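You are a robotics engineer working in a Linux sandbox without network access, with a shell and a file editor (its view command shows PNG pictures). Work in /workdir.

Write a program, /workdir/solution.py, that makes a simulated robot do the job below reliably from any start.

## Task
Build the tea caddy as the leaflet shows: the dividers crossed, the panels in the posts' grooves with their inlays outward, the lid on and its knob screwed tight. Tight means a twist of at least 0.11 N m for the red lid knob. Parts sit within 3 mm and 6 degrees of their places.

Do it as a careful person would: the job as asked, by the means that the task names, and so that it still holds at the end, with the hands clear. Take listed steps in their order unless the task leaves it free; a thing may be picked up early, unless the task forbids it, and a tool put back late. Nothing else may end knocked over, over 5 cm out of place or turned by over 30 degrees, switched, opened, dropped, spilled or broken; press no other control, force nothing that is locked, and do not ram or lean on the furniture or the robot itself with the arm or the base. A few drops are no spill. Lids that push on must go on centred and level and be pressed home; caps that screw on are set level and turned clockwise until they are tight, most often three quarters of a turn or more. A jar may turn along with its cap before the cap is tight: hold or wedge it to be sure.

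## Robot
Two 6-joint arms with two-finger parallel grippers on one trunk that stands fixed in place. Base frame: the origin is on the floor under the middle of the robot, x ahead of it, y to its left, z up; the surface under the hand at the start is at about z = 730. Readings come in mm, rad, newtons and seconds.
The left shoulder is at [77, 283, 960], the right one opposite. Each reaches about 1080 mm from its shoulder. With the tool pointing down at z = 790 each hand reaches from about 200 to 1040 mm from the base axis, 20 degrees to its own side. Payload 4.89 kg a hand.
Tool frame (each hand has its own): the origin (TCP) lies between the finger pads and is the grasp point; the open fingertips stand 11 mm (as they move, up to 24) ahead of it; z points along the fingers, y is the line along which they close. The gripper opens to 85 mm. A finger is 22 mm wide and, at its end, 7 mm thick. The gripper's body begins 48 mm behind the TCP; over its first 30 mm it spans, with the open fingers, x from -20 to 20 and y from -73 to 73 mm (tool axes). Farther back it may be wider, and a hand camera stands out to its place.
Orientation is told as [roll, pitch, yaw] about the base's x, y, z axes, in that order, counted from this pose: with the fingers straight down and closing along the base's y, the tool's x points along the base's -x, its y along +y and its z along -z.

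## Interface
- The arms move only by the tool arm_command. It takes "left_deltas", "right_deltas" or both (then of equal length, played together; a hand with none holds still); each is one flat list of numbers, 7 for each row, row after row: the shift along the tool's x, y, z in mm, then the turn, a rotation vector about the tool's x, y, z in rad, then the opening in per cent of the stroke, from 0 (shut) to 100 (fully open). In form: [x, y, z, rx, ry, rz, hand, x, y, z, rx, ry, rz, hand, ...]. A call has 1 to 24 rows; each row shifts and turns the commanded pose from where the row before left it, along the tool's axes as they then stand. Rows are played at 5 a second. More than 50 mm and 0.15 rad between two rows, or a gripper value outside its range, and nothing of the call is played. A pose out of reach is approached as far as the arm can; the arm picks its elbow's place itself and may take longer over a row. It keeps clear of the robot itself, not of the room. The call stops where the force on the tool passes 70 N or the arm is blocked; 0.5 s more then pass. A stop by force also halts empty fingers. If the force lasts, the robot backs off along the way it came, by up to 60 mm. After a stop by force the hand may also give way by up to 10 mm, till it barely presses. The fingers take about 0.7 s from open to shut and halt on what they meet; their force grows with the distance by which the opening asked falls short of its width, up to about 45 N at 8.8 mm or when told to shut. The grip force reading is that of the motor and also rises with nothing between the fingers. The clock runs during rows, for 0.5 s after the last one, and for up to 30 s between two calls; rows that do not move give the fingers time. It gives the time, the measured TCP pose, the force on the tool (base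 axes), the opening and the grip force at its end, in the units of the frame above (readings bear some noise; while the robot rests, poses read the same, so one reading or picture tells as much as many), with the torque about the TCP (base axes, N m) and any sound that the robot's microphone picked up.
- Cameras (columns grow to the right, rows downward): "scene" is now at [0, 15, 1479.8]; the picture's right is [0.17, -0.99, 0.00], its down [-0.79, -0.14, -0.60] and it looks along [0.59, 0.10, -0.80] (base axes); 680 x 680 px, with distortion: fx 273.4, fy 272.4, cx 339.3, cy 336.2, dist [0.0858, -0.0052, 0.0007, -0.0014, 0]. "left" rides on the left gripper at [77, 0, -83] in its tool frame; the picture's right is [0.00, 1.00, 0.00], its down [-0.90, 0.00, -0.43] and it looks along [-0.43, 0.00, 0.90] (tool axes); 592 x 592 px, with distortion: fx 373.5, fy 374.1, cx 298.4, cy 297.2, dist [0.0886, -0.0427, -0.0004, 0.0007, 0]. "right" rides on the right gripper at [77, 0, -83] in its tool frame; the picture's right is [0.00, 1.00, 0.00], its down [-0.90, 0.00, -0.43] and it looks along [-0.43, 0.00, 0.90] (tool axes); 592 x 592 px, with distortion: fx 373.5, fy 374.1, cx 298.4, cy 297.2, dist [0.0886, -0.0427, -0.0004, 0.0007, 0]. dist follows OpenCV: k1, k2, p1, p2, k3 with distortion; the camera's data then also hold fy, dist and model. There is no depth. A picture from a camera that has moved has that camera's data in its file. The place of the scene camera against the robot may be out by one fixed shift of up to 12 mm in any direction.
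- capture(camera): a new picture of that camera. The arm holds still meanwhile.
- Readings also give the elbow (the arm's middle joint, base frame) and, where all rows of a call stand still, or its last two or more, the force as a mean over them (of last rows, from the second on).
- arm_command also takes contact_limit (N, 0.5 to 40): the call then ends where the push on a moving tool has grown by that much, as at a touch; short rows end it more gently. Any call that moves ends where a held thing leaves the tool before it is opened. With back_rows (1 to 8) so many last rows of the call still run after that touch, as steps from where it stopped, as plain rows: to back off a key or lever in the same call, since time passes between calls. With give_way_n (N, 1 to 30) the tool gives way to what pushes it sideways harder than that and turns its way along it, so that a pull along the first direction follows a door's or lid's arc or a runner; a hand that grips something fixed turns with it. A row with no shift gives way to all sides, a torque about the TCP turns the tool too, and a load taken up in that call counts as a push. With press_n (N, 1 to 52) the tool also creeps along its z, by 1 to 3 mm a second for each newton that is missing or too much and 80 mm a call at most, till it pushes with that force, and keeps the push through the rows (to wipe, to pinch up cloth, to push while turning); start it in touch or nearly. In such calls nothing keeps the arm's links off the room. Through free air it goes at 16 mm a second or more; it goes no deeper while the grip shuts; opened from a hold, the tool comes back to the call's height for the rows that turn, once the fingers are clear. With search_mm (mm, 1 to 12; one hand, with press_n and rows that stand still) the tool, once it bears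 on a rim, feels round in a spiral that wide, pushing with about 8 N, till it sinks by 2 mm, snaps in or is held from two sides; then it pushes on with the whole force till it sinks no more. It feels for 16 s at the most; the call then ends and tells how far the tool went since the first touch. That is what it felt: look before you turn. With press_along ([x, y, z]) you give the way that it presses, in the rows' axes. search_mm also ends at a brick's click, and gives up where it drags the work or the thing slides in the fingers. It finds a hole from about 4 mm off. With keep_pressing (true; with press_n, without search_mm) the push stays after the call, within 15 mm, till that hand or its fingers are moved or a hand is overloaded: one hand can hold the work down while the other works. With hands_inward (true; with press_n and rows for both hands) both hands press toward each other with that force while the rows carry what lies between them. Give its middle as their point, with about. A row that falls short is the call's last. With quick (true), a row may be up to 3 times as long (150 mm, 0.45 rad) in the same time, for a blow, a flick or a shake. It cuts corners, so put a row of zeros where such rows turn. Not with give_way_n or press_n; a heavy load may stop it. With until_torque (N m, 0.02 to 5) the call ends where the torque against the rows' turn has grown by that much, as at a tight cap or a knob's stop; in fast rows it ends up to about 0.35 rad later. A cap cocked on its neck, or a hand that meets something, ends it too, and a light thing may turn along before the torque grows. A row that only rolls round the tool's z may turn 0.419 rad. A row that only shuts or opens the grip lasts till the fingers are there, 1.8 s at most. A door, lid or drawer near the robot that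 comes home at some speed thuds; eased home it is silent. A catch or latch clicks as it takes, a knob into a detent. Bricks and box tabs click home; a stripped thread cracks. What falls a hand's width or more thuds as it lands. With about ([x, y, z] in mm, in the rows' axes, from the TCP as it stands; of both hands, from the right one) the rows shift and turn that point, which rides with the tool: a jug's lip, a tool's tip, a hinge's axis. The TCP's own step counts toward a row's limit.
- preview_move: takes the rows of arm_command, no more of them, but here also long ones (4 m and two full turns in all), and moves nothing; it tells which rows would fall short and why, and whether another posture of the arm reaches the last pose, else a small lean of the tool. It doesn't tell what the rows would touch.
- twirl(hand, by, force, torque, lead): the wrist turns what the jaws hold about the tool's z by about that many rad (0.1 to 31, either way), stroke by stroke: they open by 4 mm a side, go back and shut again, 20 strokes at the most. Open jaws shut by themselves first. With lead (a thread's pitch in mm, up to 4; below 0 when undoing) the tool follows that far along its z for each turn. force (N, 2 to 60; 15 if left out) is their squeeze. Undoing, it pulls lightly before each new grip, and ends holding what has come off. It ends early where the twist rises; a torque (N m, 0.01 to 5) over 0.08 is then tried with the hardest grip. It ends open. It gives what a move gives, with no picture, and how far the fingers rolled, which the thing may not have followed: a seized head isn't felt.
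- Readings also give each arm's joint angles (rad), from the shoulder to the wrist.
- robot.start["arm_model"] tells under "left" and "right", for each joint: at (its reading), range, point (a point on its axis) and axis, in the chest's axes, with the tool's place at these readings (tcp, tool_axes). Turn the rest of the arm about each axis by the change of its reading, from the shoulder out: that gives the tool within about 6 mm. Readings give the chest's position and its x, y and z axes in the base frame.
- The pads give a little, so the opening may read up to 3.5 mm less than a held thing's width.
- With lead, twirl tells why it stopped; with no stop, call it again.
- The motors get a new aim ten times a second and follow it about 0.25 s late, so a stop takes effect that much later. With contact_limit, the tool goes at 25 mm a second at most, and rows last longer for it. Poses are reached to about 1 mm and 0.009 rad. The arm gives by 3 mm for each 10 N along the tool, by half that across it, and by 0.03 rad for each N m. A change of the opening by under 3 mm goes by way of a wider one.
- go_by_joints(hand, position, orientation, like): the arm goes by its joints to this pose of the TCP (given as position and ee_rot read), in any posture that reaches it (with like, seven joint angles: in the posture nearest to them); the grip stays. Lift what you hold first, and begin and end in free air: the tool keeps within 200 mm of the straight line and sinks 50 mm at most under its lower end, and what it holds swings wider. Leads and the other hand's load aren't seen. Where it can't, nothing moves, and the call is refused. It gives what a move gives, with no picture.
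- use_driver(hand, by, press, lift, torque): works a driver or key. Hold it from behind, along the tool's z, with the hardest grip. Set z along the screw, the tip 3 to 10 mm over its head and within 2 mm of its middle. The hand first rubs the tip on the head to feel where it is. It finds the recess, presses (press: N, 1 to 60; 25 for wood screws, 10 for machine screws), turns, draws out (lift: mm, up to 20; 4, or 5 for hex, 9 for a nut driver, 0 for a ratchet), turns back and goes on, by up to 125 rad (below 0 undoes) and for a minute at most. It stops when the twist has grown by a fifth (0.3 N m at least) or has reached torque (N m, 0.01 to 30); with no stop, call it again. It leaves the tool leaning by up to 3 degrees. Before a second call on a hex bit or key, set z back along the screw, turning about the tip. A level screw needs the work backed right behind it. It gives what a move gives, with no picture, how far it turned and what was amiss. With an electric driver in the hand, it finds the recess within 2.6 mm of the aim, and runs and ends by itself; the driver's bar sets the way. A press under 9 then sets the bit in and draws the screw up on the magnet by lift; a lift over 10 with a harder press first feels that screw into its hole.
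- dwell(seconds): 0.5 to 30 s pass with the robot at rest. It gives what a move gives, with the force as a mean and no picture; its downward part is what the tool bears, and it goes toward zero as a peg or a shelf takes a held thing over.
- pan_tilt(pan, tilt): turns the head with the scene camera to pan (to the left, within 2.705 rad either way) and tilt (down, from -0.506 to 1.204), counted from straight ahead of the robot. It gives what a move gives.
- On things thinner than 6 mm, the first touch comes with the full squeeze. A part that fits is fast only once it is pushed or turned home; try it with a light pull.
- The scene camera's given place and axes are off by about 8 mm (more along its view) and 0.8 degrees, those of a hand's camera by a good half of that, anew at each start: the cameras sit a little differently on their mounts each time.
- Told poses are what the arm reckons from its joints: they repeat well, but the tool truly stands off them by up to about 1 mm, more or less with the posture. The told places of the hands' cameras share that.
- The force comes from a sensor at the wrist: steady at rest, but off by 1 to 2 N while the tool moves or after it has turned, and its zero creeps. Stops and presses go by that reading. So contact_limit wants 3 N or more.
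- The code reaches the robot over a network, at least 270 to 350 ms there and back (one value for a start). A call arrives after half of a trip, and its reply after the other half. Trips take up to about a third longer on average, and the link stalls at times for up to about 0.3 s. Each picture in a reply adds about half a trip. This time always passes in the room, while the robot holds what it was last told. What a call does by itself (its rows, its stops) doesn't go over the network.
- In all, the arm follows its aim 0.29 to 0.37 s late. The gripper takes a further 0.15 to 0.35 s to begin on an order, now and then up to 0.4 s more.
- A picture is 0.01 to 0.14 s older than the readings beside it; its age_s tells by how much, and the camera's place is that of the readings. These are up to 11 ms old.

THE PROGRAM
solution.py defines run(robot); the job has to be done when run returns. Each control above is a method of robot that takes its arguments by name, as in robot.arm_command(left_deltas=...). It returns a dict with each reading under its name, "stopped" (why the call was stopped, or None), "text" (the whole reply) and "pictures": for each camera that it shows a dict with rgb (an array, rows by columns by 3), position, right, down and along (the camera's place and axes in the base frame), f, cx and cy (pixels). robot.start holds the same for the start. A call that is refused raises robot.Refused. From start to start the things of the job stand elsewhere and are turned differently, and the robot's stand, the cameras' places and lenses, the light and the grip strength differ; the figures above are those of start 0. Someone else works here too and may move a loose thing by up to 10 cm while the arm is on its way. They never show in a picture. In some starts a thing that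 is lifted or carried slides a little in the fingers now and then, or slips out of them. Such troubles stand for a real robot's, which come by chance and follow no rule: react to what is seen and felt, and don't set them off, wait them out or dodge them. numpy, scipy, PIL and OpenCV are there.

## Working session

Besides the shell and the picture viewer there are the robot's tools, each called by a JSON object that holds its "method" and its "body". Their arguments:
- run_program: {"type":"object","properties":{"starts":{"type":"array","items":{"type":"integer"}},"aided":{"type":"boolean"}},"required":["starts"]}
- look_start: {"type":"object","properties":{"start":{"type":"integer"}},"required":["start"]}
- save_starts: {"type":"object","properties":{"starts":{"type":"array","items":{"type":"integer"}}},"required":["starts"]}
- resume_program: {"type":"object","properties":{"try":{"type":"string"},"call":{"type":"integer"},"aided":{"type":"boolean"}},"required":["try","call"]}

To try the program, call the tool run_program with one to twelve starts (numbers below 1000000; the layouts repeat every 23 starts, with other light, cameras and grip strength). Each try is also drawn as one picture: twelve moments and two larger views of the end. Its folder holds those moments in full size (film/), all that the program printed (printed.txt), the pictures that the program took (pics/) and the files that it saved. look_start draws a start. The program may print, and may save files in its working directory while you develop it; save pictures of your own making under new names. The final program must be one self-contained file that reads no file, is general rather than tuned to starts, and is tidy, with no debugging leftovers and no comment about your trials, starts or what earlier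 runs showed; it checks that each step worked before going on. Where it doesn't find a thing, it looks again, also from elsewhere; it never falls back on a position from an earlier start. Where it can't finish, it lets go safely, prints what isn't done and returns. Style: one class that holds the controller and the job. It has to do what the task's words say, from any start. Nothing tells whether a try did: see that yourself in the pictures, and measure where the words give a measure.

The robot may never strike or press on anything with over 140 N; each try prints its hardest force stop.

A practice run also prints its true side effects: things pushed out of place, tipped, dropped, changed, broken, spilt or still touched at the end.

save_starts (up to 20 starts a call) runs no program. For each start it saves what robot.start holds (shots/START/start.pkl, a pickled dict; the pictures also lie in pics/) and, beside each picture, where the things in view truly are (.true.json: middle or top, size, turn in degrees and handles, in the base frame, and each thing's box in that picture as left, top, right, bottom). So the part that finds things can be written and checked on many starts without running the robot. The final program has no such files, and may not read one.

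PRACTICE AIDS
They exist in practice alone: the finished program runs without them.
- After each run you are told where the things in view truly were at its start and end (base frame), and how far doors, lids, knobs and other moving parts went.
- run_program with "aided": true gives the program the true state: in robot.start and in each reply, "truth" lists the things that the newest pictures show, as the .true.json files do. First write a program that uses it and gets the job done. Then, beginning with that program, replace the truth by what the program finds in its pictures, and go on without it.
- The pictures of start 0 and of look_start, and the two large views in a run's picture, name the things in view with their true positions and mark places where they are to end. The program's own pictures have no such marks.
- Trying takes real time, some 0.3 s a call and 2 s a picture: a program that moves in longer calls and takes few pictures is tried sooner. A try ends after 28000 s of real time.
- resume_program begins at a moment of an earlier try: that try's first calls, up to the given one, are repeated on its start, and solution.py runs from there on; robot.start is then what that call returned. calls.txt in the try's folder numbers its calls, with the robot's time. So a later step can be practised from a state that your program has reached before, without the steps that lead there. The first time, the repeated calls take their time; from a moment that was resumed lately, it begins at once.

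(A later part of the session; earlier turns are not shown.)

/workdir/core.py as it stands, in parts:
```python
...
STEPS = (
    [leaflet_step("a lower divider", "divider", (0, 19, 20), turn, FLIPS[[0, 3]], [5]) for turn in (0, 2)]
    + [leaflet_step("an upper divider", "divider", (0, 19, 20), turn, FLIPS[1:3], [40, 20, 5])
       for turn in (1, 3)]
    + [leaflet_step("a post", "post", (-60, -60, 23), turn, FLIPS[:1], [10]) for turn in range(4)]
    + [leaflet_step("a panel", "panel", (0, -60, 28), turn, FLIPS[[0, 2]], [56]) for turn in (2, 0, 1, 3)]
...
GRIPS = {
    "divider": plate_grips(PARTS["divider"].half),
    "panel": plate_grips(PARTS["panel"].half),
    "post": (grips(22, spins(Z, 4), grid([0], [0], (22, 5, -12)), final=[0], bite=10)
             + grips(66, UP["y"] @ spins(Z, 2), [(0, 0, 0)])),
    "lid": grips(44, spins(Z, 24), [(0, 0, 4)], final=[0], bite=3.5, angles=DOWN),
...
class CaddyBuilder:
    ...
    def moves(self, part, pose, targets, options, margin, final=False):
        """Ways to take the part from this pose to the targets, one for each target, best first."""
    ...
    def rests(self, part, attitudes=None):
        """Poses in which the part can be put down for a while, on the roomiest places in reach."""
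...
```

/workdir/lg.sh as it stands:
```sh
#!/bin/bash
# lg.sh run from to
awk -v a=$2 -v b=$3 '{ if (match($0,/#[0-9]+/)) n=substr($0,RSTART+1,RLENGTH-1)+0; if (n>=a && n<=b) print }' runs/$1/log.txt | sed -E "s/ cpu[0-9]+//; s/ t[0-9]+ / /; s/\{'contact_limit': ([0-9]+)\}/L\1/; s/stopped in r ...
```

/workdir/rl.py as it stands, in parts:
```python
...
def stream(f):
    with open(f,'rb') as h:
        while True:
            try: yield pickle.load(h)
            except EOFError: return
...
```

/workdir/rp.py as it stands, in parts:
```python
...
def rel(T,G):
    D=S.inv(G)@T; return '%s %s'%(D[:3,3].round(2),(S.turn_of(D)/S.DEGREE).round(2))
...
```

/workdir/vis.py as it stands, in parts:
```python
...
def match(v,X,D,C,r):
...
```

```bash
cd /workdir; cat > /tmp/f.sh <<'EOF'
f () { 
    grep -E "== |MISHAP|TEST|DRAG|dragged|plan |stock|GAVE|pick |recognise|RESCUE|check" runs/$1/log.txt | awk -v a=$2 -v b=$3 '{ if (match($0,/#[0-9]+/)) n=substr($0,RSTART+1,RLENGTH-1)+0; if (n>=a && n<=b) print }' | sed -E "s/ t[0-9]+ cpu[0-9]+//; s/  +/ /g; s/\[ /[/g; s/ \]/]/g; s/([0-9]\.[0-9])[0-9]/\1/g; s/ roll.*//" | cut -c1-190
}
EOF
source /tmp/f.sh; ls runs | tail -8; f 017_start104 30 600 | head -70
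```

```text
017_start100
017_start101
017_start102
017_start103
017_start104
017_start105
017_start106
017_start108
 #31 recognise lid 1 [227.9 129.3 0.7] [0.1 -0.1 166.0] up [0. -0. 1.] seen True q 0.4 c 0.9 TRUTH d [1.6 0. 0.3] yaw 31.0 tilt 0
 #31 recognise panel 1 [-184.8 70.8 12.2] [0.2 -0.1 -0.3] up [0. 0. 1.] seen True q 0.4 c 0.9 TRUTH d [0.9 0.4 0.8] yaw -135.0 tilt 0
 #31 recognise panel 1 [-184.8 139.0 12.1] [0.3 -0.0 -0.0] up [0. 0.0 1.] seen True q 0.4 c 0.8 TRUTH d [1.1 0.2 0.6] yaw -135.0 tilt 0
 #31 recognise panel 1 [-184.8 3.1 11.8] [0.2 0.0 -0.1] up [-0. 0.0 1.] seen True q 0.4 c 0.8 TRUTH d [1. 0.2 0.4] yaw -135.0 tilt 0
 #31 recognise panel 1 [-185.0 -65.0 11.8] [0.1 -0.0 -0.0] up [0. 0. 1.] seen True q 0.3 c 0.8 TRUTH d [0.9 0.6 0.4] yaw -135.0 tilt 0
 #31 recognise divider 1 [-324.7 2.9 4.2] [0.2 0.0 0.0] up [-0. 0. 1.] seen True q 0.3 c 0.8 TRUTH d [0.7 0.3 0.8] yaw -135.0 tilt 0
 #31 recognise divider 1 [-324.8 70.9 4.3] [-179.6 0.0 0.0] up [-0. -0.0 -1.] seen True q 0.3 c 0.8 TRUTH d [0.9 0.4 0.9] yaw -135.0 tilt 180
 #31 recognise divider 1 [-324.8 -64.9 3.9] [0.2 0.2 0.1] up [-0. 0. 1.] seen True q 0.3 c 0.8 TRUTH d [0.8 0.4 0.5] yaw -135.0 tilt 0
 #31 recognise divider 1 [-324.7 138.9 4.3] [-179.3 -0.0 0.3] up [-0. -0.0 -1.] seen True q 0.4 c 0.7 TRUTH d [1. 0.3 0.9] yaw -135.0 tilt 180
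 #31 recognise post 1 [99.8 -134.8 7.6] [0.2 -0.3 174.8] up [0. -0. 1.] seen True q 0.4 c 0.9 TRUTH d [1.2 0.3 0.2] yaw 40.0 tilt 0
 #31 recognise post 1 [6.8 205.0 7.8] [0.5 0.1 16.2] up [-0. 0.0 1.] seen True q 0.4 c 0.9 TRUTH d [1.4 -0.1 0.4] yaw -119.0 tilt 0
 #31 recognise post 1 [-102.9 -147.8 7.9] [0.2 -0.3 171.9] up [0. -0. 1.] seen True q 0.4 c 0.9 TRUTH d [1.3 0.1 0.5] yaw 37.0 tilt 0
 #31 recognise post 1 [141.9 -84.8 16.6] [0.1 -0.3 110.5] up [0. -0. 1.] seen True q 0.4 c 0.9 TRUTH d [1.8 0.3 0.2] yaw -25.0 tilt 0
 #31 recognise knob 3 [359.9 -89.4 -1.7] [0.2 -0.2 145.8] up [0. -0. 1.] seen True q 0.4 c 0.8 TRUTH d [1.4 -0.7 -0.2] yaw -119.0 tilt 0
#31 stock: missing [] leaflet [76.8 269.0]
#31 == 0 a lower divider
 #31 pick divider [-324.8 -64.9 3.9] [0.2 0.2 0.1] final w 5.0 tcp [0. -0. 26.] lean 0>0
 #48 check [0.0 -0.2 -0.2] [-0.1 0.1 0.1] True
#48 == 1 a lower divider
 #48 pick divider [-324.7 2.9 4.2] [0.2 0.0 0.0] final w 5.0 tcp [2. 0. 26.] lean 8>8
 #55 TEST DROP at [-19.1 -16.6 94.1] [-0.0 0.2 0.1]
 #58 MISHAP Mishap('the divider slipped out of the fingers')
 #62 recognise divider 6 [3.1 -18.4 18.8] [-0.1 -0.0 -0.0] up [0. -0. 1.] seen True q 0.4 c 0.8 TRUTH d [1.9 0.5 -0.6] yaw -135.0 tilt 0
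 #66 recognise divider 6 [3.3 -18.5 19.4] [0.1 -0.4 179.9] up [0. -0.0 1.] seen True q 0.4 c 0.9 TRUTH d [1.7 0.5 -0.1] yaw -135.0 tilt 0
 #66 pick divider [3.3 -18.5 19.4] [0.1 -0.4 179.9] final w 5.0 tcp [-0. -0. 26.] lean 0>0
 #80 check [-0.2 -0.2 -0.] [-0.0 -0.0 -0.1] True
#80 == 2 an upper divider
 #80 pick divider [-324.8 70.9 4.3] [-179.6 0.0 0.0] REST [340. -2. 4.] [142.7 -109.6 -0.] w 5.0 tcp [6. -0. -25.] lean 23>23
 #95 recognise divider 6 [339.6 -0.3 3.1] [109.0 142.9 -0.1] up [-0. 0. -1.] seen True q 0.4 c 0.8 TRUTH d [1.8 -0.3 -0.3] yaw 150.0 tilt 180
 #99 recognise divider 6 [339.8 -0.3 3.2] [-143.0 109.2 -0.1] up [0. -0. -1.] seen True q 0.4 c 0.9 TRUTH d [1.7 -0.5 -0.2] yaw 150.0 tilt 180
 #99 pick divider [339.8 -0.3 3.2] [-143.0 109.2 -0.1] final w 5.0 tcp [-0. 0. -26.] lean 0>0
 #125 check [0.1 0.2 0.0] [-0.5 0.0 -0.2] True
#125 == 3 an upper divider
 #125 pick divider [-324.7 138.9 4.3] [-179.3 -0.0 0.3] REST [340. -2. 4.] [109.6 142.7 0.] w 5.0 tcp [39. -0. -23.] lean 38>38
 #132 TEST DROP at [222.3 49.4 94.8] [-178.9 -0. 0.3]
 #135 MISHAP Mishap('the divider slipped out of the fingers')
 #139 recognise divider 6 [241.9 10.2 -13.4] [-90.0 5.7 -5.7] up [-0. -1. -0.] seen True q 0.4 c 0.8 TRUTH d [1.4 0.3 1.1] yaw -142.0 tilt 90
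 #143 recognise divider 6 [241.8 10.5 -13.8] [-89.8 5.8 -5.5] up [-0. -1. -0.] seen True q 0.4 c 0.9 TRUTH d [1.7 0.2 0.7] yaw -142.0 tilt 90
 #143 plan False 33s
 #143 RESCUE True
 #143 pick divider [241.8 10.5 -13.8] [-89.8 5.8 -5.5] REST [360. 78. -13.3] [-72.6 63.6 -63.4] w 40.0263285682224 tcp [-22. -21. -0.] lean 0>0
 #158 recognise divider 6 [360.0 78.1 -13.9] [-72.9 63.5 -63.4] up [0. -1. -0.] seen True q 0.4 c 0.8 TRUTH d [1. -0.2 0.6] yaw 143.0 tilt 90
 #162 recognise divider 6 [360.0 77.9 -13.9] [-72.9 63.5 -63.4] up [0. -1. -0.] seen True q 0.4 c 0.9 TRUTH d [0.9 -0.1 0.6] yaw 143.0 tilt 90
 #162 plan False 29s
 #162 RESCUE True
 #162 pick divider [360.0 77.9 -13.9] [-72.9 63.5 -63.4] REST [360. 78. -13.4] [-72.9 63.5 -63.4] w 40.0074731493156 tcp [0. -22. -0.] lean 0>0
 #177 recognise divider 6 [359.7 77.9 -14.1] [-73.1 63.2 -63.1] up [0. -1. -0.] seen True q 0.4 c 0.8 TRUTH d [1. 0.1 0.4] yaw 143.0 tilt 90
 #181 recognise divider 6 [359.7 77.8 -13.9] [-73.1 63.1 -63.2] up [0. -1. -0.] seen True q 0.4 c 0.9 TRUTH d [1. 0.2 0.6] yaw 143.0 tilt 90
 #181 plan False 33s
 #181 RESCUE True
 #181 pick divider [359.7 77.8 -13.9] [-73.1 63.1 -63.2] REST [360. 78. -13.3] [-73.1 63.1 -63.2] w 40.0959204858397 tcp [0. -22. -0.] lean 0>0
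 #196 recognise divider 6 [359.4 79.3 -14.3] [-73.3 63.0 -62.9] up [0. -1. -0.] seen True q 0.4 c 0.8 TRUTH d [1.2 0.4 0.2] yaw 143.0 tilt 90
 #200 recognise divider 6 [359.6 79.1 -13.8] [-73.2 62.9 -63.0] up [0. -1. -0.] seen True q 0.4 c 0.9 TRUTH d [0.9 0.4 0.7] yaw 143.0 tilt 90
 #200 plan False 27s
 #200 RESCUE True
 #200 pick divider [359.6 79.1 -13.8] [-73.2 62.9 -63.0] REST [360. 78. -13.3] [-73.2 62.9 -63.0] w 40.051526065327 tcp [0. -21. -0.] lean 0>0
 #215 recognise divider 6 [359.6 78.9 -14.2] [-73.3 63.0 -62.9] up [0. -1. -0.] seen True q 0.4 c 0.8 TRUTH d [1.8 0.5 0.3] yaw 143.0 tilt 90
 #219 recognise divider 6 [359.9 78.8 -14.1] [-73.0 62.9 -63.0] up [0. -1. 0.] seen True q 0.4 c 0.9 TRUTH d [1.5 0.4 0.4] yaw 143.0 tilt 90
 #219 plan False 26s
 #219 RESCUE True
 #219 pick divider [359.9 78.8 -14.1] [-73.0 62.9 -63.0] REST [360. 78. -13.4] [-73.0 62.9 -63.0] w 40.087699210293 tcp [0. -22. 0.] lean 0>0
 #235 recognise divider 6 [359.9 77.9 -14.1] [-73.3 63.0 -63.0] up [0. -1. -0.] seen True q 0.4 c 0.8 TRUTH d [0.9 0. 0.4] yaw 143.0 tilt 90
 #239 recognise divider 6 [359.8 78.1 -13.9] [-73.2 63.1 -62.7] up [-0. -1. -0.] seen True q 0.4 c 0.9 TRUTH d [1.1 -0.1 0.6] yaw 143.0 tilt 90
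 #239 plan False 29s
 #239 RESCUE True
 #239 pick divider [359.8 78.1 -13.9] [-73.2 63.1 -62.7] REST [360. 78. -13.3] [-73.2 63.1 -62.7] w 40.0095358184568 tcp [-0. -22. -0.] lean 0>0
 #254 recognise divider 6 [359.8 77.6 -14.3] [-73.2 62.9 -62.7] up [-0. -1. -0.] seen True q 0.4 c 0.8 TRUTH d [1.8 0.3 0.2] yaw 144.0 tilt 90
 #258 recognise divider 6 [359.9 77.4 -14.1] [-73.2 63.0 -62.7] up [-0. -1. -0.] seen True q 0.4 c 0.9 TRUTH d [1.6 0.3 0.4] yaw 144.0 tilt 90
 #258 plan False 30s
 #258 RESCUE True
```

```bash
cd /workdir; cat t25.py; cat rp.py | head -60; source /tmp/f.sh; f 017_start105 48 900 | grep -v recognise | head -60
```

```text
from t20 import *
ims=[]
for i,seed in((21,0),(21,2),(11,2),(8,0)):
    run,ns,kind,at,within=CASES[i]; b,views,truth=setup(run,ns,kind); p=astray(b,kind,views[-1]); b.astray=p; b.random=np.random.default_rng(seed)
    o=b.recognise
    def rec(part,polls,poses):
        for P in poses: print('  cand',(P[:3,3]-at).round(),P[2,:3],'%.2f'%coverage(part.shape,P[None],polls)[0])
        o(part,polls,poses)
    b.recognise=rec; b.identify(p,views,within); print(i,p.pose[:3,3]-at,p.pose[2,:3],stats(b,p,views),clearance(p.pose@p.shape.boxes,b.solids(p)))
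    for v in views: ims.append(tile(v.image,project(v,placed(p.pose,b.outline(p,v)[:,:3])),400,'%d #%d'%(i,v.n),gain=1.0))
sheet(ims,'m1.png',4)
import importlib, sys, types, numpy as np, cv2
cv2.setNumThreads(1)
np.set_printoptions(precision=2, suppress=True, linewidth=200)
import core as S
from rl import *
_cache={}
def load(run, keep=None):
    if run not in _cache or keep is not None:
        _cache[run]=(calls(run,keep), {s[0]:s for s in stream(f'/workdir/runs/{run}/state.pkl')})
    return _cache[run]
def replay(run,n,by_base=False,data=None):
    C,St=data or load(run,{n})
    _,side,mount,base,leaf,tint,parts=St[n][:7]
    k=n
    while 'left_position' not in C[k][2]: k-=1
    rb=types.SimpleNamespace(start=C[k][2], capture=lambda camera: C[n][2])
    b=S.CaddyBuilder(rb); b.side,b.mount,b.base.pose,b.leaflet.pose,b.board_tint=side,mount,base,leaf,tint
    for p,(kind,pose,held,fg,step) in zip(b.parts,parts):
        p.pose=pose; p.step=next((s for s in S.STEPS if s.name==step),None)
        if held: b.held=p; p.first_grip=p.grip=fg; p.least=b.gap; p.taken_at=fg[:3,3]
    v=b.look(by_base); v.n=n; b.truth=C[n][2].get('truth')
    return b,v
def rel(T,G):
    D=S.inv(G)@T; return '%s %s'%(D[:3,3].round(2),(S.turn_of(D)/S.DEGREE).round(2))
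def rect(v,pose,xs,zs,y=0,s=12):
    X,Zz=np.meshgrid(np.arange(*xs,1/s),np.arange(zs[1],zs[0],-1/s))
    P=S.placed(pose,np.stack([X,0*X+y,Zz],-1).reshape(-1,3)); U=S.project(v,P).reshape(*X.shape,2)
    return cv2.remap(v.image,U.astype(np.float32),None,cv2.INTER_CUBIC)
 #49 check [0.2 0.3 -0.1] [0.2 0.0 -0.2] True
#49 == 1 a lower divider
 #49 pick divider [-324.5 2.8 4.1] [0.0 -0.0 0.0] final w 5.0 tcp [2. -0. 26.] lean 7>8
 #56 TEST DROP at [-208.0 -5.2 93.4] [0.4 0.1 0.4]
 #59 MISHAP Mishap('the divider slipped out of the fingers')
 #67 pick divider [-324.6 70.7 4.4] [-179.7 -0.1 0.2] REST [440. -2. 30.5] [-69.2 -69.2 -69.2] w 5.0 tcp [-19. -0. -22.] lean 45>45
 #92 plan True 30s
 #92 pick divider [-324.7 138.8 4.3] [-179.4 0.2 -0.1] REST [160. -42. 4.] [89.9 155.8 0.] w 5.0 tcp [39. 0. -23.] lean 37>38
 #111 pick divider [160.3 -41.5 3.9] [-155.8 89.9 0.0] REST [440. -82. 30.5] [-69.2 69.2 69.2] w 5.0 tcp [-11. 0. -22.] lean 45>45
 #135 plan False 54s
 #135 RESCUE False
 #135 DRAG divider [-198.5 -6.8 14.0] [0. 1.0 -179.5]
 #135 MISHAP Mishap('no way was found to grasp the divider')
 #143 plan False 59s
 #143 RESCUE True
 #143 pick divider [393.1 -15.0 -13.3] [19.8 -117.1 -116.8] REST [440. 78. -22.3] [71.4 -66.3 -66.2] w 40.0675136347771 tcp [-0. 21. -0.] lean 0>0
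 #163 plan False 54s
 #163 RESCUE True
 #163 pick divider [503.6 -85.2 -22.2] [2.6 126. 125.7] REST [140. 58. -13.2] [80.3 -48.6 -48.8] w 40.0021495315562 tcp [-0. 21. -0.] lean 0>0
 #182 plan False 26s
 #182 RESCUE True
 #182 pick divider [139.1 56.5 -13.4] [-54.0 -89.0 89.1] REST [140. 58. -13.3] [-54.0 -89.0 89.1] w 40.0326474190075 tcp [-0. -21. -0.] lean 0>0
 #188 MISHAP Mishap('the fingers missed the divider')
 #198 pick divider [149.7 -0.8 -13.3] [79.7 -49.3 -49.2] REST [340. -42. 39.5] [119.2 15.7 -119.2] w 40.0 tcp [-15. 22. 0.] lean 45>45
 #223 plan False 58s
 #223 RESCUE False
 #223 DRAG divider [-198.9 -6.8 13.8] [-0.1 0.3 -179.5]
 #223 MISHAP Mishap('no way was found to grasp the divider')
 #231 plan False 56s
 #231 RESCUE False
 #231 DRAG divider [-198.8 -6.6 13.5] [0.2 -0.1 0.4]
 #231 MISHAP Mishap('no way was found to grasp the divider')
 #239 plan False 56s
 #239 RESCUE False
 #239 DRAG divider [-198.6 -6.7 13.6] [0.2 0.6 -179.5]
 #239 MISHAP Mishap('no way was found to grasp the divider')
 #247 plan False 60s
 #247 RESCUE True
 #247 pick divider [439.8 78.9 -22.5] [71.5 -66.8 -66.3] REST [440. -2. -22.1] [71.5 -66.8 -66.3] w 40.0794359910514 tcp [-0. 21. -0.] lean 0>0
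 #267 plan False 65s
 #267 RESCUE True
 #267 pick divider [355.0 -99.6 -13.2] [-62.1 -80.1 79.8] REST [140. 58. -13.1] [-62.1 -80.1 79.8] w 40.0213336182141 tcp [-0. -21. -0.] lean 0>0
 #286 plan False 28s
 #286 RESCUE True
 #286 pick divider [140.4 59.0 -13.6] [75.7 -58.3 -58.2] REST [140. 58. -13.4] [75.7 -58.3 -58.2] w 40.0874925110549 tcp [0. 21. -0.] lean 0>0
 #305 plan False 26s
 #305 RESCUE True
 #305 pick divider [139.4 58.6 -13.7] [75.3 -58.5 -58.7] REST [140. 58. -13.4] [75.3 -58.5 -58.7] w 40.03787124789005 tcp [-0. 21. 0.] lean 0>0
 #324 plan False 27s
 #324 RESCUE True
 #324 pick divider [140.5 57.5 -13.4] [-62.0 -79.6 79.6] REST [140. 58. -13.3] [-62.0 -79.6 79.6] w 40.066042799434 tcp [-0. -21. -0.] lean 0>0
 #343 plan False 26s
 #343 RESCUE True
 #343 pick divider [139.1 58.1 -13.5] [75.3 -59.0 -58.9] REST [140. 58. -13.4] [75.3 -59.0 -58.9] w 40.07263298753095 tcp [0. 21. -0.] lean 0>0
 #362 plan False 30s
 #362 RESCUE True
 #362 pick divider [140.9 58.4 -13.6] [75.3 -58.8 -58.8] REST [140. 58. -13.4] [75.3 -58.8 -58.8] w 40.01688183980455 tcp [0. 21. -0.] lean 0>0
 #381 plan False 28s
 #381 RESCUE True
 #381 pick divider [140.4 58.1 -13.8] [75.3 -58.6 -58.8] REST [140. 58. -13.3] [75.3 -58.6 -58.8] w 40.0714977243357 tcp [-0. 21. 0.] lean 0>0
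```

```bash
cd /workdir; source /tmp/f.sh; for s in 101 102 103 108 106 100; do echo "--- $s"; f 017_start$s 32 900 | grep -E "REST|TEST|MISHAP|plan" | grep -v "slipped out" | sed -E 's/ tcp .*lean/ lean/' | cut -c1-140 | head -32; done
```

```text
--- 101
 #38 TEST DROP at [-256.9 -46.9 92.7] [0.0 -0.1 0.3]
 #71 pick divider [-227.6 -38.8 3.7] [-0.3 0.7 -179.6] REST [440. -2. -5.] [0. 0. 90.] w 5.0 lean 1>0
 #123 pick divider [-324.7 70.8 4.1] [-179.7 0.0 0.0] REST [440. -2. -5.] [127.2 -127.2 -0.] w 5.0 lean 23>22
 #194 pick divider [-324.9 138.9 4.1] [-179.5 0.0 0.0] REST [440. -2. -5.] [127.2 127.2 0.] w 5.0 lean 38>38
 #201 TEST DROP at [-261.3 128.4 93.7] [-179.1 0.0 0.6]
 #216 plan False 1s
 #216 pick divider [-242.3 130.3 10.7] [0.4 172.2 -11.3] REST [440. -2. 2.1] [-134.2 103.5 1.8] w 13.64179106373182 lean 30>30
 #293 TEST DROP at [67.2 -44.0 106.7] [-0.1 -0.0 116.4]
 #333 pick post [-17.1 210.2 7.5] [0.3 0.1 -36.4] REST [320. 118. 17.] [0. 0. -75.] w 22 lean 15>15
 #370 pick post [223.6 -148.2 -14.5] [55.0 -87.6 -88.6] REST [360. 58. 17.] [-0. -0. -165.] w 22 lean 45>45
 #436 TEST DROP at [-172.5 -1.0 102.8] [0.2 -0.1 0.1]
 #488 pick panel [-185.0 138.9 12.] [0.4 -0.0 -0.1] REST [440. -2. 3.] [-0. -0. -90.] w 7.0 lean 15>15
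 #495 TEST DROP at [373.7 5.3 102.9] [0.4 -0.2 0.0]
--- 102
 #70 pick divider [-324.8 70.8 4.2] [-179.8 -0.0 0.1] REST [440. 78. -5.] [127.3 -127.2 -0.] w 5.0 lean 23>22
 #77 TEST DROP at [-309.9 70.9 94.0] [-179.8 0.1 0.6]
 #92 pick divider [-324.7 138.7 4.3] [-179.5 -0.0 0.1] REST [440. -2. -5.] [127.2 127.3 0.] w 5.0 lean 38>38
 #136 plan False 0s
 #136 pick divider [-269.7 79.3 -7.8] [-84.9 -24.5 32.9] REST [320. -62. -8.0] [-13.5 -121.1 128.7] w 44.08459112538646 lean 30>30
 #151 plan False 0s
 #151 pick divider [-268.1 71.1 -13.3] [41.9 -101.3 -100.8] REST [440. -2. -22.1] [69.6 -69.6 -69.4] w 43.93080010639826 lean 30>30
 #157 MISHAP Mishap('the fingers missed the divider')
 #185 pick divider [-262.8 63.5 -13.3] [46.5 -97.2 -96.5] REST [440. 78. 30.5] [-127.2 -0.0 -127.2] w 40.0 lean 45>45
 #209 pick divider [440.4 78.1 30.0] [0.0 89.9 0.0] REST [440. -2. 30.5] [69.2 69.3 -69.2] w 5.0 lean 0>0
 #233 pick divider [440.2 -1.7 30.2] [69.2 69.3 -69.1] REST [440. 78. -5.] [127.2 127.3 0.] w 5.0 lean 45>45
 #311 TEST DROP at [-109.4 -5.2 106.3] [0.4 -0.0 3.0]
 #322 plan False 0s
 #322 pick post [-143.6 -22.8 -5.2] [67.6 -71.9 -71.6] REST [320. -62. -4.9] [12.2 -121.2 -121.0] w 22.03936155651283 lean 15>15
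 #367 pick post [-15.2 206.9 7.8] [0.3 0.2 -21.3] REST [440. 78. 8.] [0. 0. -89.9] w 22 lean 15>15
 #409 pick post [320.3 -60. -5.4] [-60.4 -74.7 -60.9] REST [440. -2. 8.] [0. 0. -89.9] w 22 lean 45>45
 #455 pick post [114.7 -161.3 -14.7] [89.2 12.5 12.9] REST [440. -2. 8.] [0. 0. 0.0] w 22 lean 45>45
 #547 TEST DROP at [53.6 0.7 102.4] [0.3 -0.0 0.7]
 #558 pick panel [74.3 -2.8 36.8] [0.1 34.6 0.5] REST [440. -2. 3.] [0. 0. -89.9] w 7.0 lean 5>30
 #598 pick panel [-185.0 138.9 11.8] [0.1 -0.1 -0.0] REST [440. 78. 3.] [0. 0. -89.9] w 7.0 lean 15>15
 #605 TEST DROP at [-104.1 130.8 103.2] [0.2 0.0 -0.1]
 #620 plan False 0s
 #620 pick panel [-89.5 97.1 -3.8] [69.7 2.9 4.3] REST [320. -62. -2.9] [69.6 -6.2 -8.7] w 54.94954505966515 lean 0>0
 #639 plan True 5s
 #639 pick panel [319.4 -63.0 -13.0] [13.0 120.6 120.4] REST [320. -62. 38.5] [-119.2 -15.7 -119.2] w 56.0 lean 45>45
 #663 pick panel [320.1 -62.6 37.7] [-119.1 -15.5 -119.2] REST [440. 78. 29.5] [-69.2 -69.3 -69.2] w 7.0 lean 0>0
 #687 pick panel [440.2 75.2 28.5] [-69.4 -69.1 -69.6] REST [320. -62. 12.] [46.5 173.8 0.] w 7.0 lean 45>45
--- 103
 #38 TEST DROP at [-214. 92.6 92.8] [-0.2 0.4 0.0]
 #69 pick divider [-324.9 -65.0 4.1] [0.0 -0.0 -0.1] REST [-60. 218. -5.] [0. 0. -15.0] w 5.0 lean 22>23
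 #76 TEST DROP at [-86.5 188.0 93.6] [-0.0 -0.0 0.0]
 #107 pick divider [-324.8 70.8 4.3] [-179.7 -0.0 0.1] REST [-60. 218. -5.] [178.4 -23.5 -0.] w 5.0 lean 23>22
 #153 pick divider [-324.9 138.8 4.3] [-179.6 0.0 0.0] REST [-60. 218. -5.] [178.4 -23.5 -0.] w 5.0 lean 23>23
 #216 TEST DROP at [-133.1 20.8 105.5] [-0.2 0.1 96.5]
 #227 pick post [-113.6 49.6 -5.3] [-89.5 8.8 -8.2] REST [220. 238. -14.] [-52.3 90.7 -90.7] w 22 lean 0>0
 #321 pick post [219.7 238.5 -14.3] [-52.3 90.6 -90.6] REST [180. 138. -5.] [-41.7 100.8 -100.8] w 22 lean 0>0
 #340 pick post [179.2 138.8 -5.3] [-41.3 100.9 -100.8] REST [20. 218. 8.] [0. 0. 59.9] w 22 lean 45>45
 #431 TEST DROP at [-114.2 1.3 104.0] [0.5 0.3 -0.6]
 #471 TEST DROP at [-119.3 34.2 102.9] [0.6 -0.2 -0.4]
--- 108
 #38 TEST DROP at [102.3 43.4 92.2] [0.1 0.1 -0.2]
 #49 pick divider [141.2 43.7 4.0] [179.7 0.6 -0.0] REST [160. 38. 39.5] [-127.2 0.0 127.2] w 5.0 lean 45>45
 #73 pick divider [-324.5 3.0 4.1] [0.1 0.0 -0.0] REST [180. -42. 4.] [0. 0. -0.0] w 5.0 lean 23>22
 #125 pick divider [-324.8 -64.7 3.6] [0.1 0.1 0.0] REST [180. -42. 4.] [0. 0. -0.0] w 5.0 lean 23>23
 #132 TEST DROP at [130.3 -44.9 132.5] [0.0 0.2 -0.1]
 #143 pick divider [160.2 38.4 39.5] [-127.0 0.3 127.2] REST [160. 38. 4.] [0. 0. 134.9] w 5.0 lean 45>45
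 #182 pick divider [-324.6 138.9 4.0] [-179.5 0.1 -0.0] REST [160. 38. 4.] [180. -0.0 -0.] w 5.0 lean 22>23
 #225 pick divider [164.9 -67.0 -13.3] [-0.3 -127.0 127.3] REST [180. -42. 39.5] [11.7 -89.4 11.7] w 40.0 lean 45>45
 #231 MISHAP Mishap('the fingers missed the divider')
 #240 pick divider [164.4 -76.3 -13.4] [89.8 -2.5 -2.4] REST [180. -42. 39.5] [58.1 75.7 -58.1] w 40.0 lean 45>45
 #246 MISHAP Mishap('the fingers missed the divider')
 #255 pick divider [244.7 -44.2 -13.6] [89.9 -3.4 -3.3] REST [160. 38. 39.5] [69.3 69.2 -69.3] w 40.0 lean 45>45
 #278 pick divider [160.1 38.3 39.3] [69.5 69.3 -69.5] REST [160. 38. 39.5] [0.0 90. -0.0] w 5.0 lean 0>0
 #293 plan True 3s
 #293 pick divider [139.6 -22.6 -13.6] [-59.1 83.6 -83.2] REST [180. -42. -13.5] [-0.0 -127.2 127.2] w 40.0 lean 0>0
 #308 pick divider [199.2 -62.8 -13.8] [46.1 -97. -96.8] REST [180. -42. 39.5] [-119.2 -15.6 -119.2] w 40.0 lean 45>45
 #334 pick divider [179.5 -42.8 39.1] [-11.8 89.3 11.9] REST [180. -42. 4.] [46.6 173.8 0.] w 5.0 lean 45>45
 #478 TEST DROP at [321.3 -60.4 107.2] [-0.1 0.5 47.1]
 #493 pick post [335.5 -84.2 -5.] [84.2 36.9 36.3] REST [180. -42. 17.] [0. 0. 59.9] w 22 lean 45>45
 #543 pick panel [-184.7 3.2 11.6] [0.2 -0.0 -0.1] REST [180. -42. 12.] [0. 0. -15.0] w 7.0 lean 0>0
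 #550 TEST DROP at [173.2 -39.7 102.5] [0.1 -0.2 -0.0]
 #561 pick panel [182.9 -44.0 11.6] [0.0 0.0 -0.1] REST [180. -42. 12.] [0. 0. -15.0] w 7.0 lean 0>0
 #651 TEST DROP at [-175.1 127.2 102.6] [0.6 -0.0 -0.2]
 #662 plan True 17s
 #662 pick panel [-163.3 135.4 -2.9] [-90.0 2.2 -2.6] REST [180. -42. -12.5] [-90. 0.0 -0.0] w 56.0 lean 0>0
 #681 pick panel [178.7 -44.2 -12.6] [-89.7 0.1 -0.5] REST [180. -42. 38.5] [-119.2 -15.6 -119.2] w 56.0 lean 45>45
 #706 pick panel [179.6 -41.7 37.9] [-119.4 -16.0 -118.9] REST [120. 238. 3.] [173.8 -46.6 -0.] w 7.0 lean 45>45
--- 106
 #38 TEST DROP at [-282.3 1.5 93.3] [-0.3 0.1 0.1]
 #53 pick divider [-324.7 -64.8 3.8] [0.1 0.0 -0.0] REST [200. -22. 4.] [0. 0. -0.0] w 5.0 lean 23>23
 #93 pick divider [-324.6 71.0 4.0] [-179.8 0.2 -0.1] REST [200. -22. 4.] [180. -0.0 -0.] w 5.0 lean 22>23
 #100 TEST DROP at [-147. 39.1 94.8] [179.9 -0.5 -0.6]
 #135 pick divider [-324.6 138.9 3.9] [-179.7 0.1 -0.0] REST [200. -22. 4.] [180. -0.0 -0.] w 5.0 lean 22>23
 #304 MISHAP Mishap('the divider does not go in')
 #464 MISHAP Mishap('the divider does not go in')
 #623 MISHAP Mishap('the divider does not go in')
 #784 MISHAP Mishap('the divider does not go in')
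--- 100
 #55 TEST DROP at [-198.5 -4.7 93.1] [-0.0 -0.0 -0.4]
 #70 plan False 61s
 #70 pick divider [-324.6 70.8 4.0] [-179.9 -0.0 0.0] REST [240. 258. -4.9] [-142.7 109.4 -0.0] w 5.04797183543645 lean 0>0
 #90 pick divider [-324.7 138.8 4.0] [-179.7 -0.0 0.1] REST [360. -22. 39.5] [-58.0 -75.7 -58.0] w 5.0 lean 45>45
 #115 pick divider [330.9 -61.7 -13.8] [-28. 111.2 -111.5] REST [420. 258. 30.5] [23.4 87.7 -23.4] w 40.0 lean 45>45
 #139 pick divider [419.1 257.5 29.9] [23.5 87.7 -23.6] REST [360. -22. 4.] [0. 0. -74.9] w 5.0 lean 45>45
 #186 TEST DROP at [89.7 108.0 92.3] [-110.1 -142.1 -0.1]
 #197 pick divider [86.6 75.1 3.8] [147.3 -103.2 -0.0] REST [240. 258. -5.] [142.8 -109.5 -0.] w 5.0 lean 0>0
 #248 plan False 0s
 #248 MISHAP Mishap('no way was found to grasp the divider')
 #256 plan False 0s
 #256 MISHAP Mishap('no way was found to grasp the divider')
 #264 plan False 1s
 #264 MISHAP Mishap('no way was found to grasp the divider')
 #272 plan False 1s
 #272 MISHAP Mishap('no way was found to grasp the divider')
 #280 plan False 1s
 #280 MISHAP Mishap('no way was found to grasp the divider')
 #288 plan False 1s
 #288 MISHAP Mishap('no way was found to grasp the divider')
 #296 plan False 1s
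 #296 MISHAP Mishap('no way was found to grasp the divider')
 #304 plan False 1s
 #304 MISHAP Mishap('no way was found to grasp the divider')
 #312 plan False 1s
 #312 MISHAP Mishap('no way was found to grasp the divider')
 #320 plan False 1s
 #320 MISHAP Mishap('no way was found to grasp the divider')
```

```bash
cd /workdir; ./lg.sh 017_start105 67 92 230 | head -30
```

```text
 #67 recognise divider 6 [-198.59 -6.85 14.04] [0. 1.05 -179.52] up [-0. -0.01 1.] seen True q 0.39 c 0.54 TRUTH d [-0.3 -0.1 -0.] yaw -134.0 tilt 0
 #67 pick divider [-324.6 70.76 4.46] [-179.71 -0.12 0.23] REST [440. -2. 30.5] [-69.27 -69.29 -69.27] w 5.0 tcp [-19. -0. -22.] lean 45>45 roll -143>-1 reach 774>381
 #69 track divider [-0.41 -0.02 -0.01] [-0.17 0. 0.04] seen True n 94 q 0.43 TRUTH d [0. 0.4 0.4] yaw -135.0 tilt 180
 #71 play 12 L7 F [-0.4, 0.5, -0.9] gap 19.2 tool [0.82 -0.55 -1.02] [-0. -0. -0.]
 #72 gap 4.8
 #75 track divider [0.16 0.1 0.13] [0.01 0.01 0.01] seen True n 34 q 0.53 TRUTH d [-0.3 0.8 0.7] yaw -116.0 tilt 90
 #76 align 1 [96.19 -0.13 0.23] [0.17 -0.42 -0.15] foot [96.33 -0.07] aim [0. -0.]
 #77 play 17 L7 F [0.3, 0.4, -0.4] gap 4.8 held [12.19 -0.13 0.38] [0.17 -0.42 -0.15]
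 #78 track divider [0.14 0.13 0.13] [-0.03 0.05 -0.02] seen True n 34 q 0.53 TRUTH d [-0.2 0.1 0.4] yaw -28.0 tilt 90
 #80 align 2 [5.8 -0.26 -0.07] [0.06 0.03 -0.46] foot [5.79 -0.23] aim [0. -0.]
 #81 play 9 L5 F [0.3, -0.6, 0.8] TOUCH9 held [0.2 -0.47 0.] [0.06 0.03 -0.46]
 #81 seated [0.2 -0.47 0.] [0.06 0.03 -0.46]
 #88 recognise divider 6 [393.26 -15.02 -13.03] [-89.41 -15.11 14.91] up [0. -1. -0.01] seen True q 0.37 c 0.83 TRUTH d [0.4 0.3 0.9] yaw 64.0 tilt 90
 #92 recognise divider 6 [393.13 -15.08 -13.39] [19.82 -117.18 -116.82] up [-0. 1. -0.] seen True q 0.38 c 0.91 TRUTH d [0.4 0.4 0.6] yaw 64.0 tilt 90
 #92 plan True 30s
 #92 pick divider [-324.75 138.81 4.33] [-179.4 0.24 -0.14] REST [160. -42. 4.] [89.98 155.89 0.] w 5.0 tcp [39. 0. -23.] lean 37>38 roll -136>1 reach 802>714
```

```bash
cd /workdir; export OMP_NUM_THREADS=1; cat > t26.py <<'EOF'
from rp import *
import time
def state(run,n):
    St={s[0]:s for s in stream(f'/workdir/runs/{run}/state.pkl')}
    k=min(m for m in St if m>n)
    _,side,mount,base,leaf,tint,parts=St[k][:7]
    b=S.CaddyBuilder(types.SimpleNamespace(start={}))
    b.side,b.mount,b.base.pose,b.leaflet.pose,b.board_tint=side,mount,base,leaf,tint
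    for p,(kind,pose,held,fg,step) in zip(b.parts,parts):
        p.pose=pose; p.step=next((s for s in S.STEPS if s.name==step),None)
    return b
def near(b,at):
    return min([p for p in b.parts if p.pose is not None],key=lambda p:S.norm((S.inv(b.base.pose)@p.pose)[:3,3]-at))
if __name__=='__main__':
    b=state('017_start104',162); p=near(b,(360,78,-14)); goals=b.base.pose@S.STEPS[3].poses
    R=b.rests(p); print(len(R), np.unique((S.inv(b.base.pose)@R)[:,:2,3].round(),axis=0))
    up=np.max(R[:,2,:3]@goals[:,2,:3].T,-1); onend=R[abs(R[:,2,0])>0.9]
    t=time.time(); M=list(b.moves(p,p.pose,onend,S.GRIPS['divider'],4)); print(len(M),time.time()-t)
    for m in M[:30]:
        edge=R[up>0.9]
        M2=list(S.islice(b.moves(p,m.target,edge,S.GRIPS['divider'],4),20))
        print(rel(m.target,b.base.pose),m.target[2,:3].round(),'%.1f'%m.cost,len(M2),[bool(next(b.moves(p,m2.target,goals,[g for g in S.GRIPS['divider'] if g.final],4,True),None)) for m2 in M2[:5]])
EOF
python3 t26.py
```

```text
336 [[180.  -2.]
 [240. -42.]
 [340.  -2.]]
0 0.038669586181640625
```

```bash
cd /workdir; source /tmp/f.sh; f 017_start106 32 320 | cut -c1-170; ./lg.sh 017_start106 100 136 200 | grep -v "sway" | head -40
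```

```text
 #38 TEST DROP at [-282.3 1.5 93.3] [-0.3 0.1 0.1]
 #41 MISHAP Mishap('the divider slipped out of the fingers')
 #45 recognise divider 1 [17.2 26.9 85.9] [88.8 19.0 -19.8] up [-0.4 0.9 -0.] seen False q 0.1 c -0.6 TRUTH d [-341.8 44.8 83.2] yaw -180.0 tilt 180
 #49 recognise divider 5 [-368.1 -4.4 -8.7] [89.5 -5.7 7.7] up [0.1 0.9 0.0] seen True q 0.4 c 0.7 TRUTH d [1.5 0.4 0.5] yaw 1.0 tilt 90
 #53 recognise divider 6 [-367.2 -4.3 -8.4] [89.4 -6.1 7.8] up [0.1 0.9 0.0] seen True q 0.4 c 0.8 TRUTH d [0.7 0.3 0.8] yaw 1.0 tilt 90
 #53 pick divider [-324.7 -64.8 3.8] [0.1 0.0 -0.0] REST [200. -22. 4.] [0. 0. -0.0] w 5.0 tcp [51. 0. 25.] lean 23>23
 #68 recognise divider 6 [199.0 -20.9 3.9] [-0.1 0.1 -179.9] up [0. -0. 1.] seen True q 0.4 c 0.8 TRUTH d [0.3 0.6 1.2] yaw -180.0 tilt 0
 #72 recognise divider 6 [199.3 -20.9 4.0] [0.1 -0.1 179.9] up [0. -0. 1.] seen True q 0.4 c 0.9 TRUTH d [0. 0.6 1.3] yaw -180.0 tilt 0
 #72 pick divider [199.3 -20.9 4.0] [0.1 -0.1 179.9] final w 5.0 tcp [-0. 0. 26.] lean 0>0
 #93 check [-0.4 -0.1 -0.1] [-0.2 0.0 -0.1] True
#93 == 1 a lower divider
 #93 pick divider [-324.6 71.0 4.0] [-179.8 0.2 -0.1] REST [200. -22. 4.] [180. -0.0 -0.] w 5.0 tcp [36. -0. -25.] lean 22>23
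 #100 TEST DROP at [-147. 39.1 94.8] [179.9 -0.5 -0.6]
 #103 MISHAP Mishap('the divider slipped out of the fingers')
 #107 recognise divider 5 [13.0 -14.8 84.0] [-61.6 124.5 -34.2] up [-0.3 -0.6 -0.7] seen False q 0.1 c -0.0 TRUTH d [-12.7 34.6 65.3] yaw 180.0 tilt 0
 #111 recognise divider 6 [-155.4 37.5 3.7] [0.0 -0.0 -0.8] up [0. 0. 1.] seen True q 0.3 c 0.7 TRUTH d [-0.1 0.3 1.] yaw 179.0 tilt 180
 #115 recognise divider 6 [-155.4 37.9 3.7] [-0.0 -0.3 179.1] up [-0. -0. 1.] seen True q 0.3 c 0.8 TRUTH d [-0.1 -0.1 1.] yaw 179.0 tilt 180
 #115 pick divider [-155.4 37.9 3.7] [-0.0 -0.3 179.1] final w 5.0 tcp [0. 0. 26.] lean 0>0
 #135 check [-0.0 -0.0 0.0] [-0.0 0.0 -0.2] True
#135 == 2 an upper divider
 #135 pick divider [-324.6 138.9 3.9] [-179.7 0.1 -0.0] REST [200. -22. 4.] [180. -0.0 -0.] w 5.0 tcp [36. 0. -25.] lean 22>23
 #150 recognise divider 6 [199.0 -24.3 4.1] [-0.6 -179.8 -0.2] up [0. 0. -1.] seen True q 0.4 c 0.8 TRUTH d [0.3 0.9 1.4] yaw 180.0 tilt 180
 #154 recognise divider 6 [199.0 -24.3 3.8] [-0.6 -179.9 -0.2] up [0. 0. -1.] seen True q 0.4 c 0.9 TRUTH d [0.3 0.9 1.1] yaw 180.0 tilt 180
 #154 pick divider [199.0 -24.3 3.8] [-0.6 -179.9 -0.2] final w 5.0 tcp [0. 0. -26.] lean 0>0
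 #304 MISHAP Mishap('the divider does not go in')
 #314 recognise divider 6 [199.8 -22.1 4.0] [-23.4 -178.3 -0.1] up [0. 0. -1.] seen True q 0.4 c 0.8 TRUTH d [0.5 0.8 1.3] yaw 165.0 tilt 180
 #318 recognise divider 6 [200.0 -22.1 3.9] [-178.3 23.4 -0.0] up [0. -0. -1.] seen True q 0.4 c 0.9 TRUTH d [0.4 0.7 1.2] yaw 165.0 tilt 180
 #318 pick divider [200.0 -22.1 3.9] [-178.3 23.4 -0.0] final w 5.0 tcp [0. 0. -26.] lean 0>0
 #100 TEST DROP at [-147. 39.17 94.86] [179.97 -0.52 -0.61]
 #103 MISHAP Mishap('the divider slipped out of the fingers')
 #107 recognise divider 5 [13.05 -14.83 84.08] [-61.67 124.59 -34.27] up [-0.34 -0.63 -0.7] seen False q 0.19 c -0.00 TRUTH d [-12.7 34.6 65.3] yaw 180.0 tilt 0
 #111 recognise divider 6 [-155.47 37.58 3.79] [0.07 -0.06 -0.85] up [0. 0. 1.] seen True q 0.37 c 0.79 TRUTH d [-0.1 0.3 1.] yaw 179.0 tilt 180
 #115 recognise divider 6 [-155.47 37.91 3.75] [-0.05 -0.31 179.1] up [-0. -0. 1.] seen True q 0.34 c 0.86 TRUTH d [-0.1 -0.1 1.] yaw 179.0 tilt 180
 #115 pick divider [-155.47 37.91 3.75] [-0.05 -0.31 179.1] final w 5.0 tcp [0. 0. 26.] lean 0>0 roll 5>2 reach 750>601
 #117 track divider [0.32 -0.26 -0.04] [-0.12 -0.04 -0.05] seen True n 189 q 0.37 TRUTH d [0.2 -0.3 1.] yaw 179.0 tilt 180
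 #119 play 10 L7 F [-0.7, -0.3, 0.7] gap 18.9 tool [-0.2 -0.1 -0.1] [-0. -0. -0.]
 #120 gap 4.8
 #123 track divider [-0.08 0.16 0.22] [-0.03 -0.04 0.02] seen True n 149 q 0.35 TRUTH d [0.3 0.6 1.1] yaw 180.0 tilt 180
 #124 align 1 [-0.39 -0.14 72.86] [0.12 -0.11 -0.13] foot [-0.35 -0.1] aim [-0. -0.]
 #125 play 13 L7 F [-0.6, -0.3, 0.8] gap 4.8 held [0.01 -0.14 10.16] [0.12 -0.11 -0.13]
 #126 track divider [-0.11 0.06 0.28] [0.06 -0.04 -0.06] seen True n 150 q 0.38 TRUTH d [0.7 0.2 0.7] yaw 180.0 tilt 180
 #129 align 3 [0.18 -0.3 7.23] [0.07 0.65 -0.15] foot [-0.04 -0.27] aim [-0. -0.]
 #130 play 6 L5 F [0.4, -0.3, -0.2] gap 4.8 held [0.28 -0.3 1.83] [0.07 0.65 -0.15]
 #131 play 6 L5 F [-0.1, 0.0, 0.5] TOUCH5 held [0.37 -0.2 0.03] [0.07 0.25 -0.15]
 #131 seated [0.37 -0.2 0.03] [0.07 0.25 -0.15]
 #135 track divider [-0.03 -0.05 0.09] [-0.04 0.01 -0.21] seen True n 185 q 0.42 TRUTH d [0.3 0.7 1.3] yaw 180.0 tilt 180
 #135 check [-0.03 -0.05 0.09] [-0.04 0.01 -0.21] True
#135 == 2 an upper divider
 #135 pick divider [-324.68 138.98 3.95] [-179.71 0.15 -0.01] REST [200. -22. 4.] [180. -0.06 -0.] w 5.0 tcp [36. 0. -25.] lean 22>23 roll 11>4 reach 796>271
```

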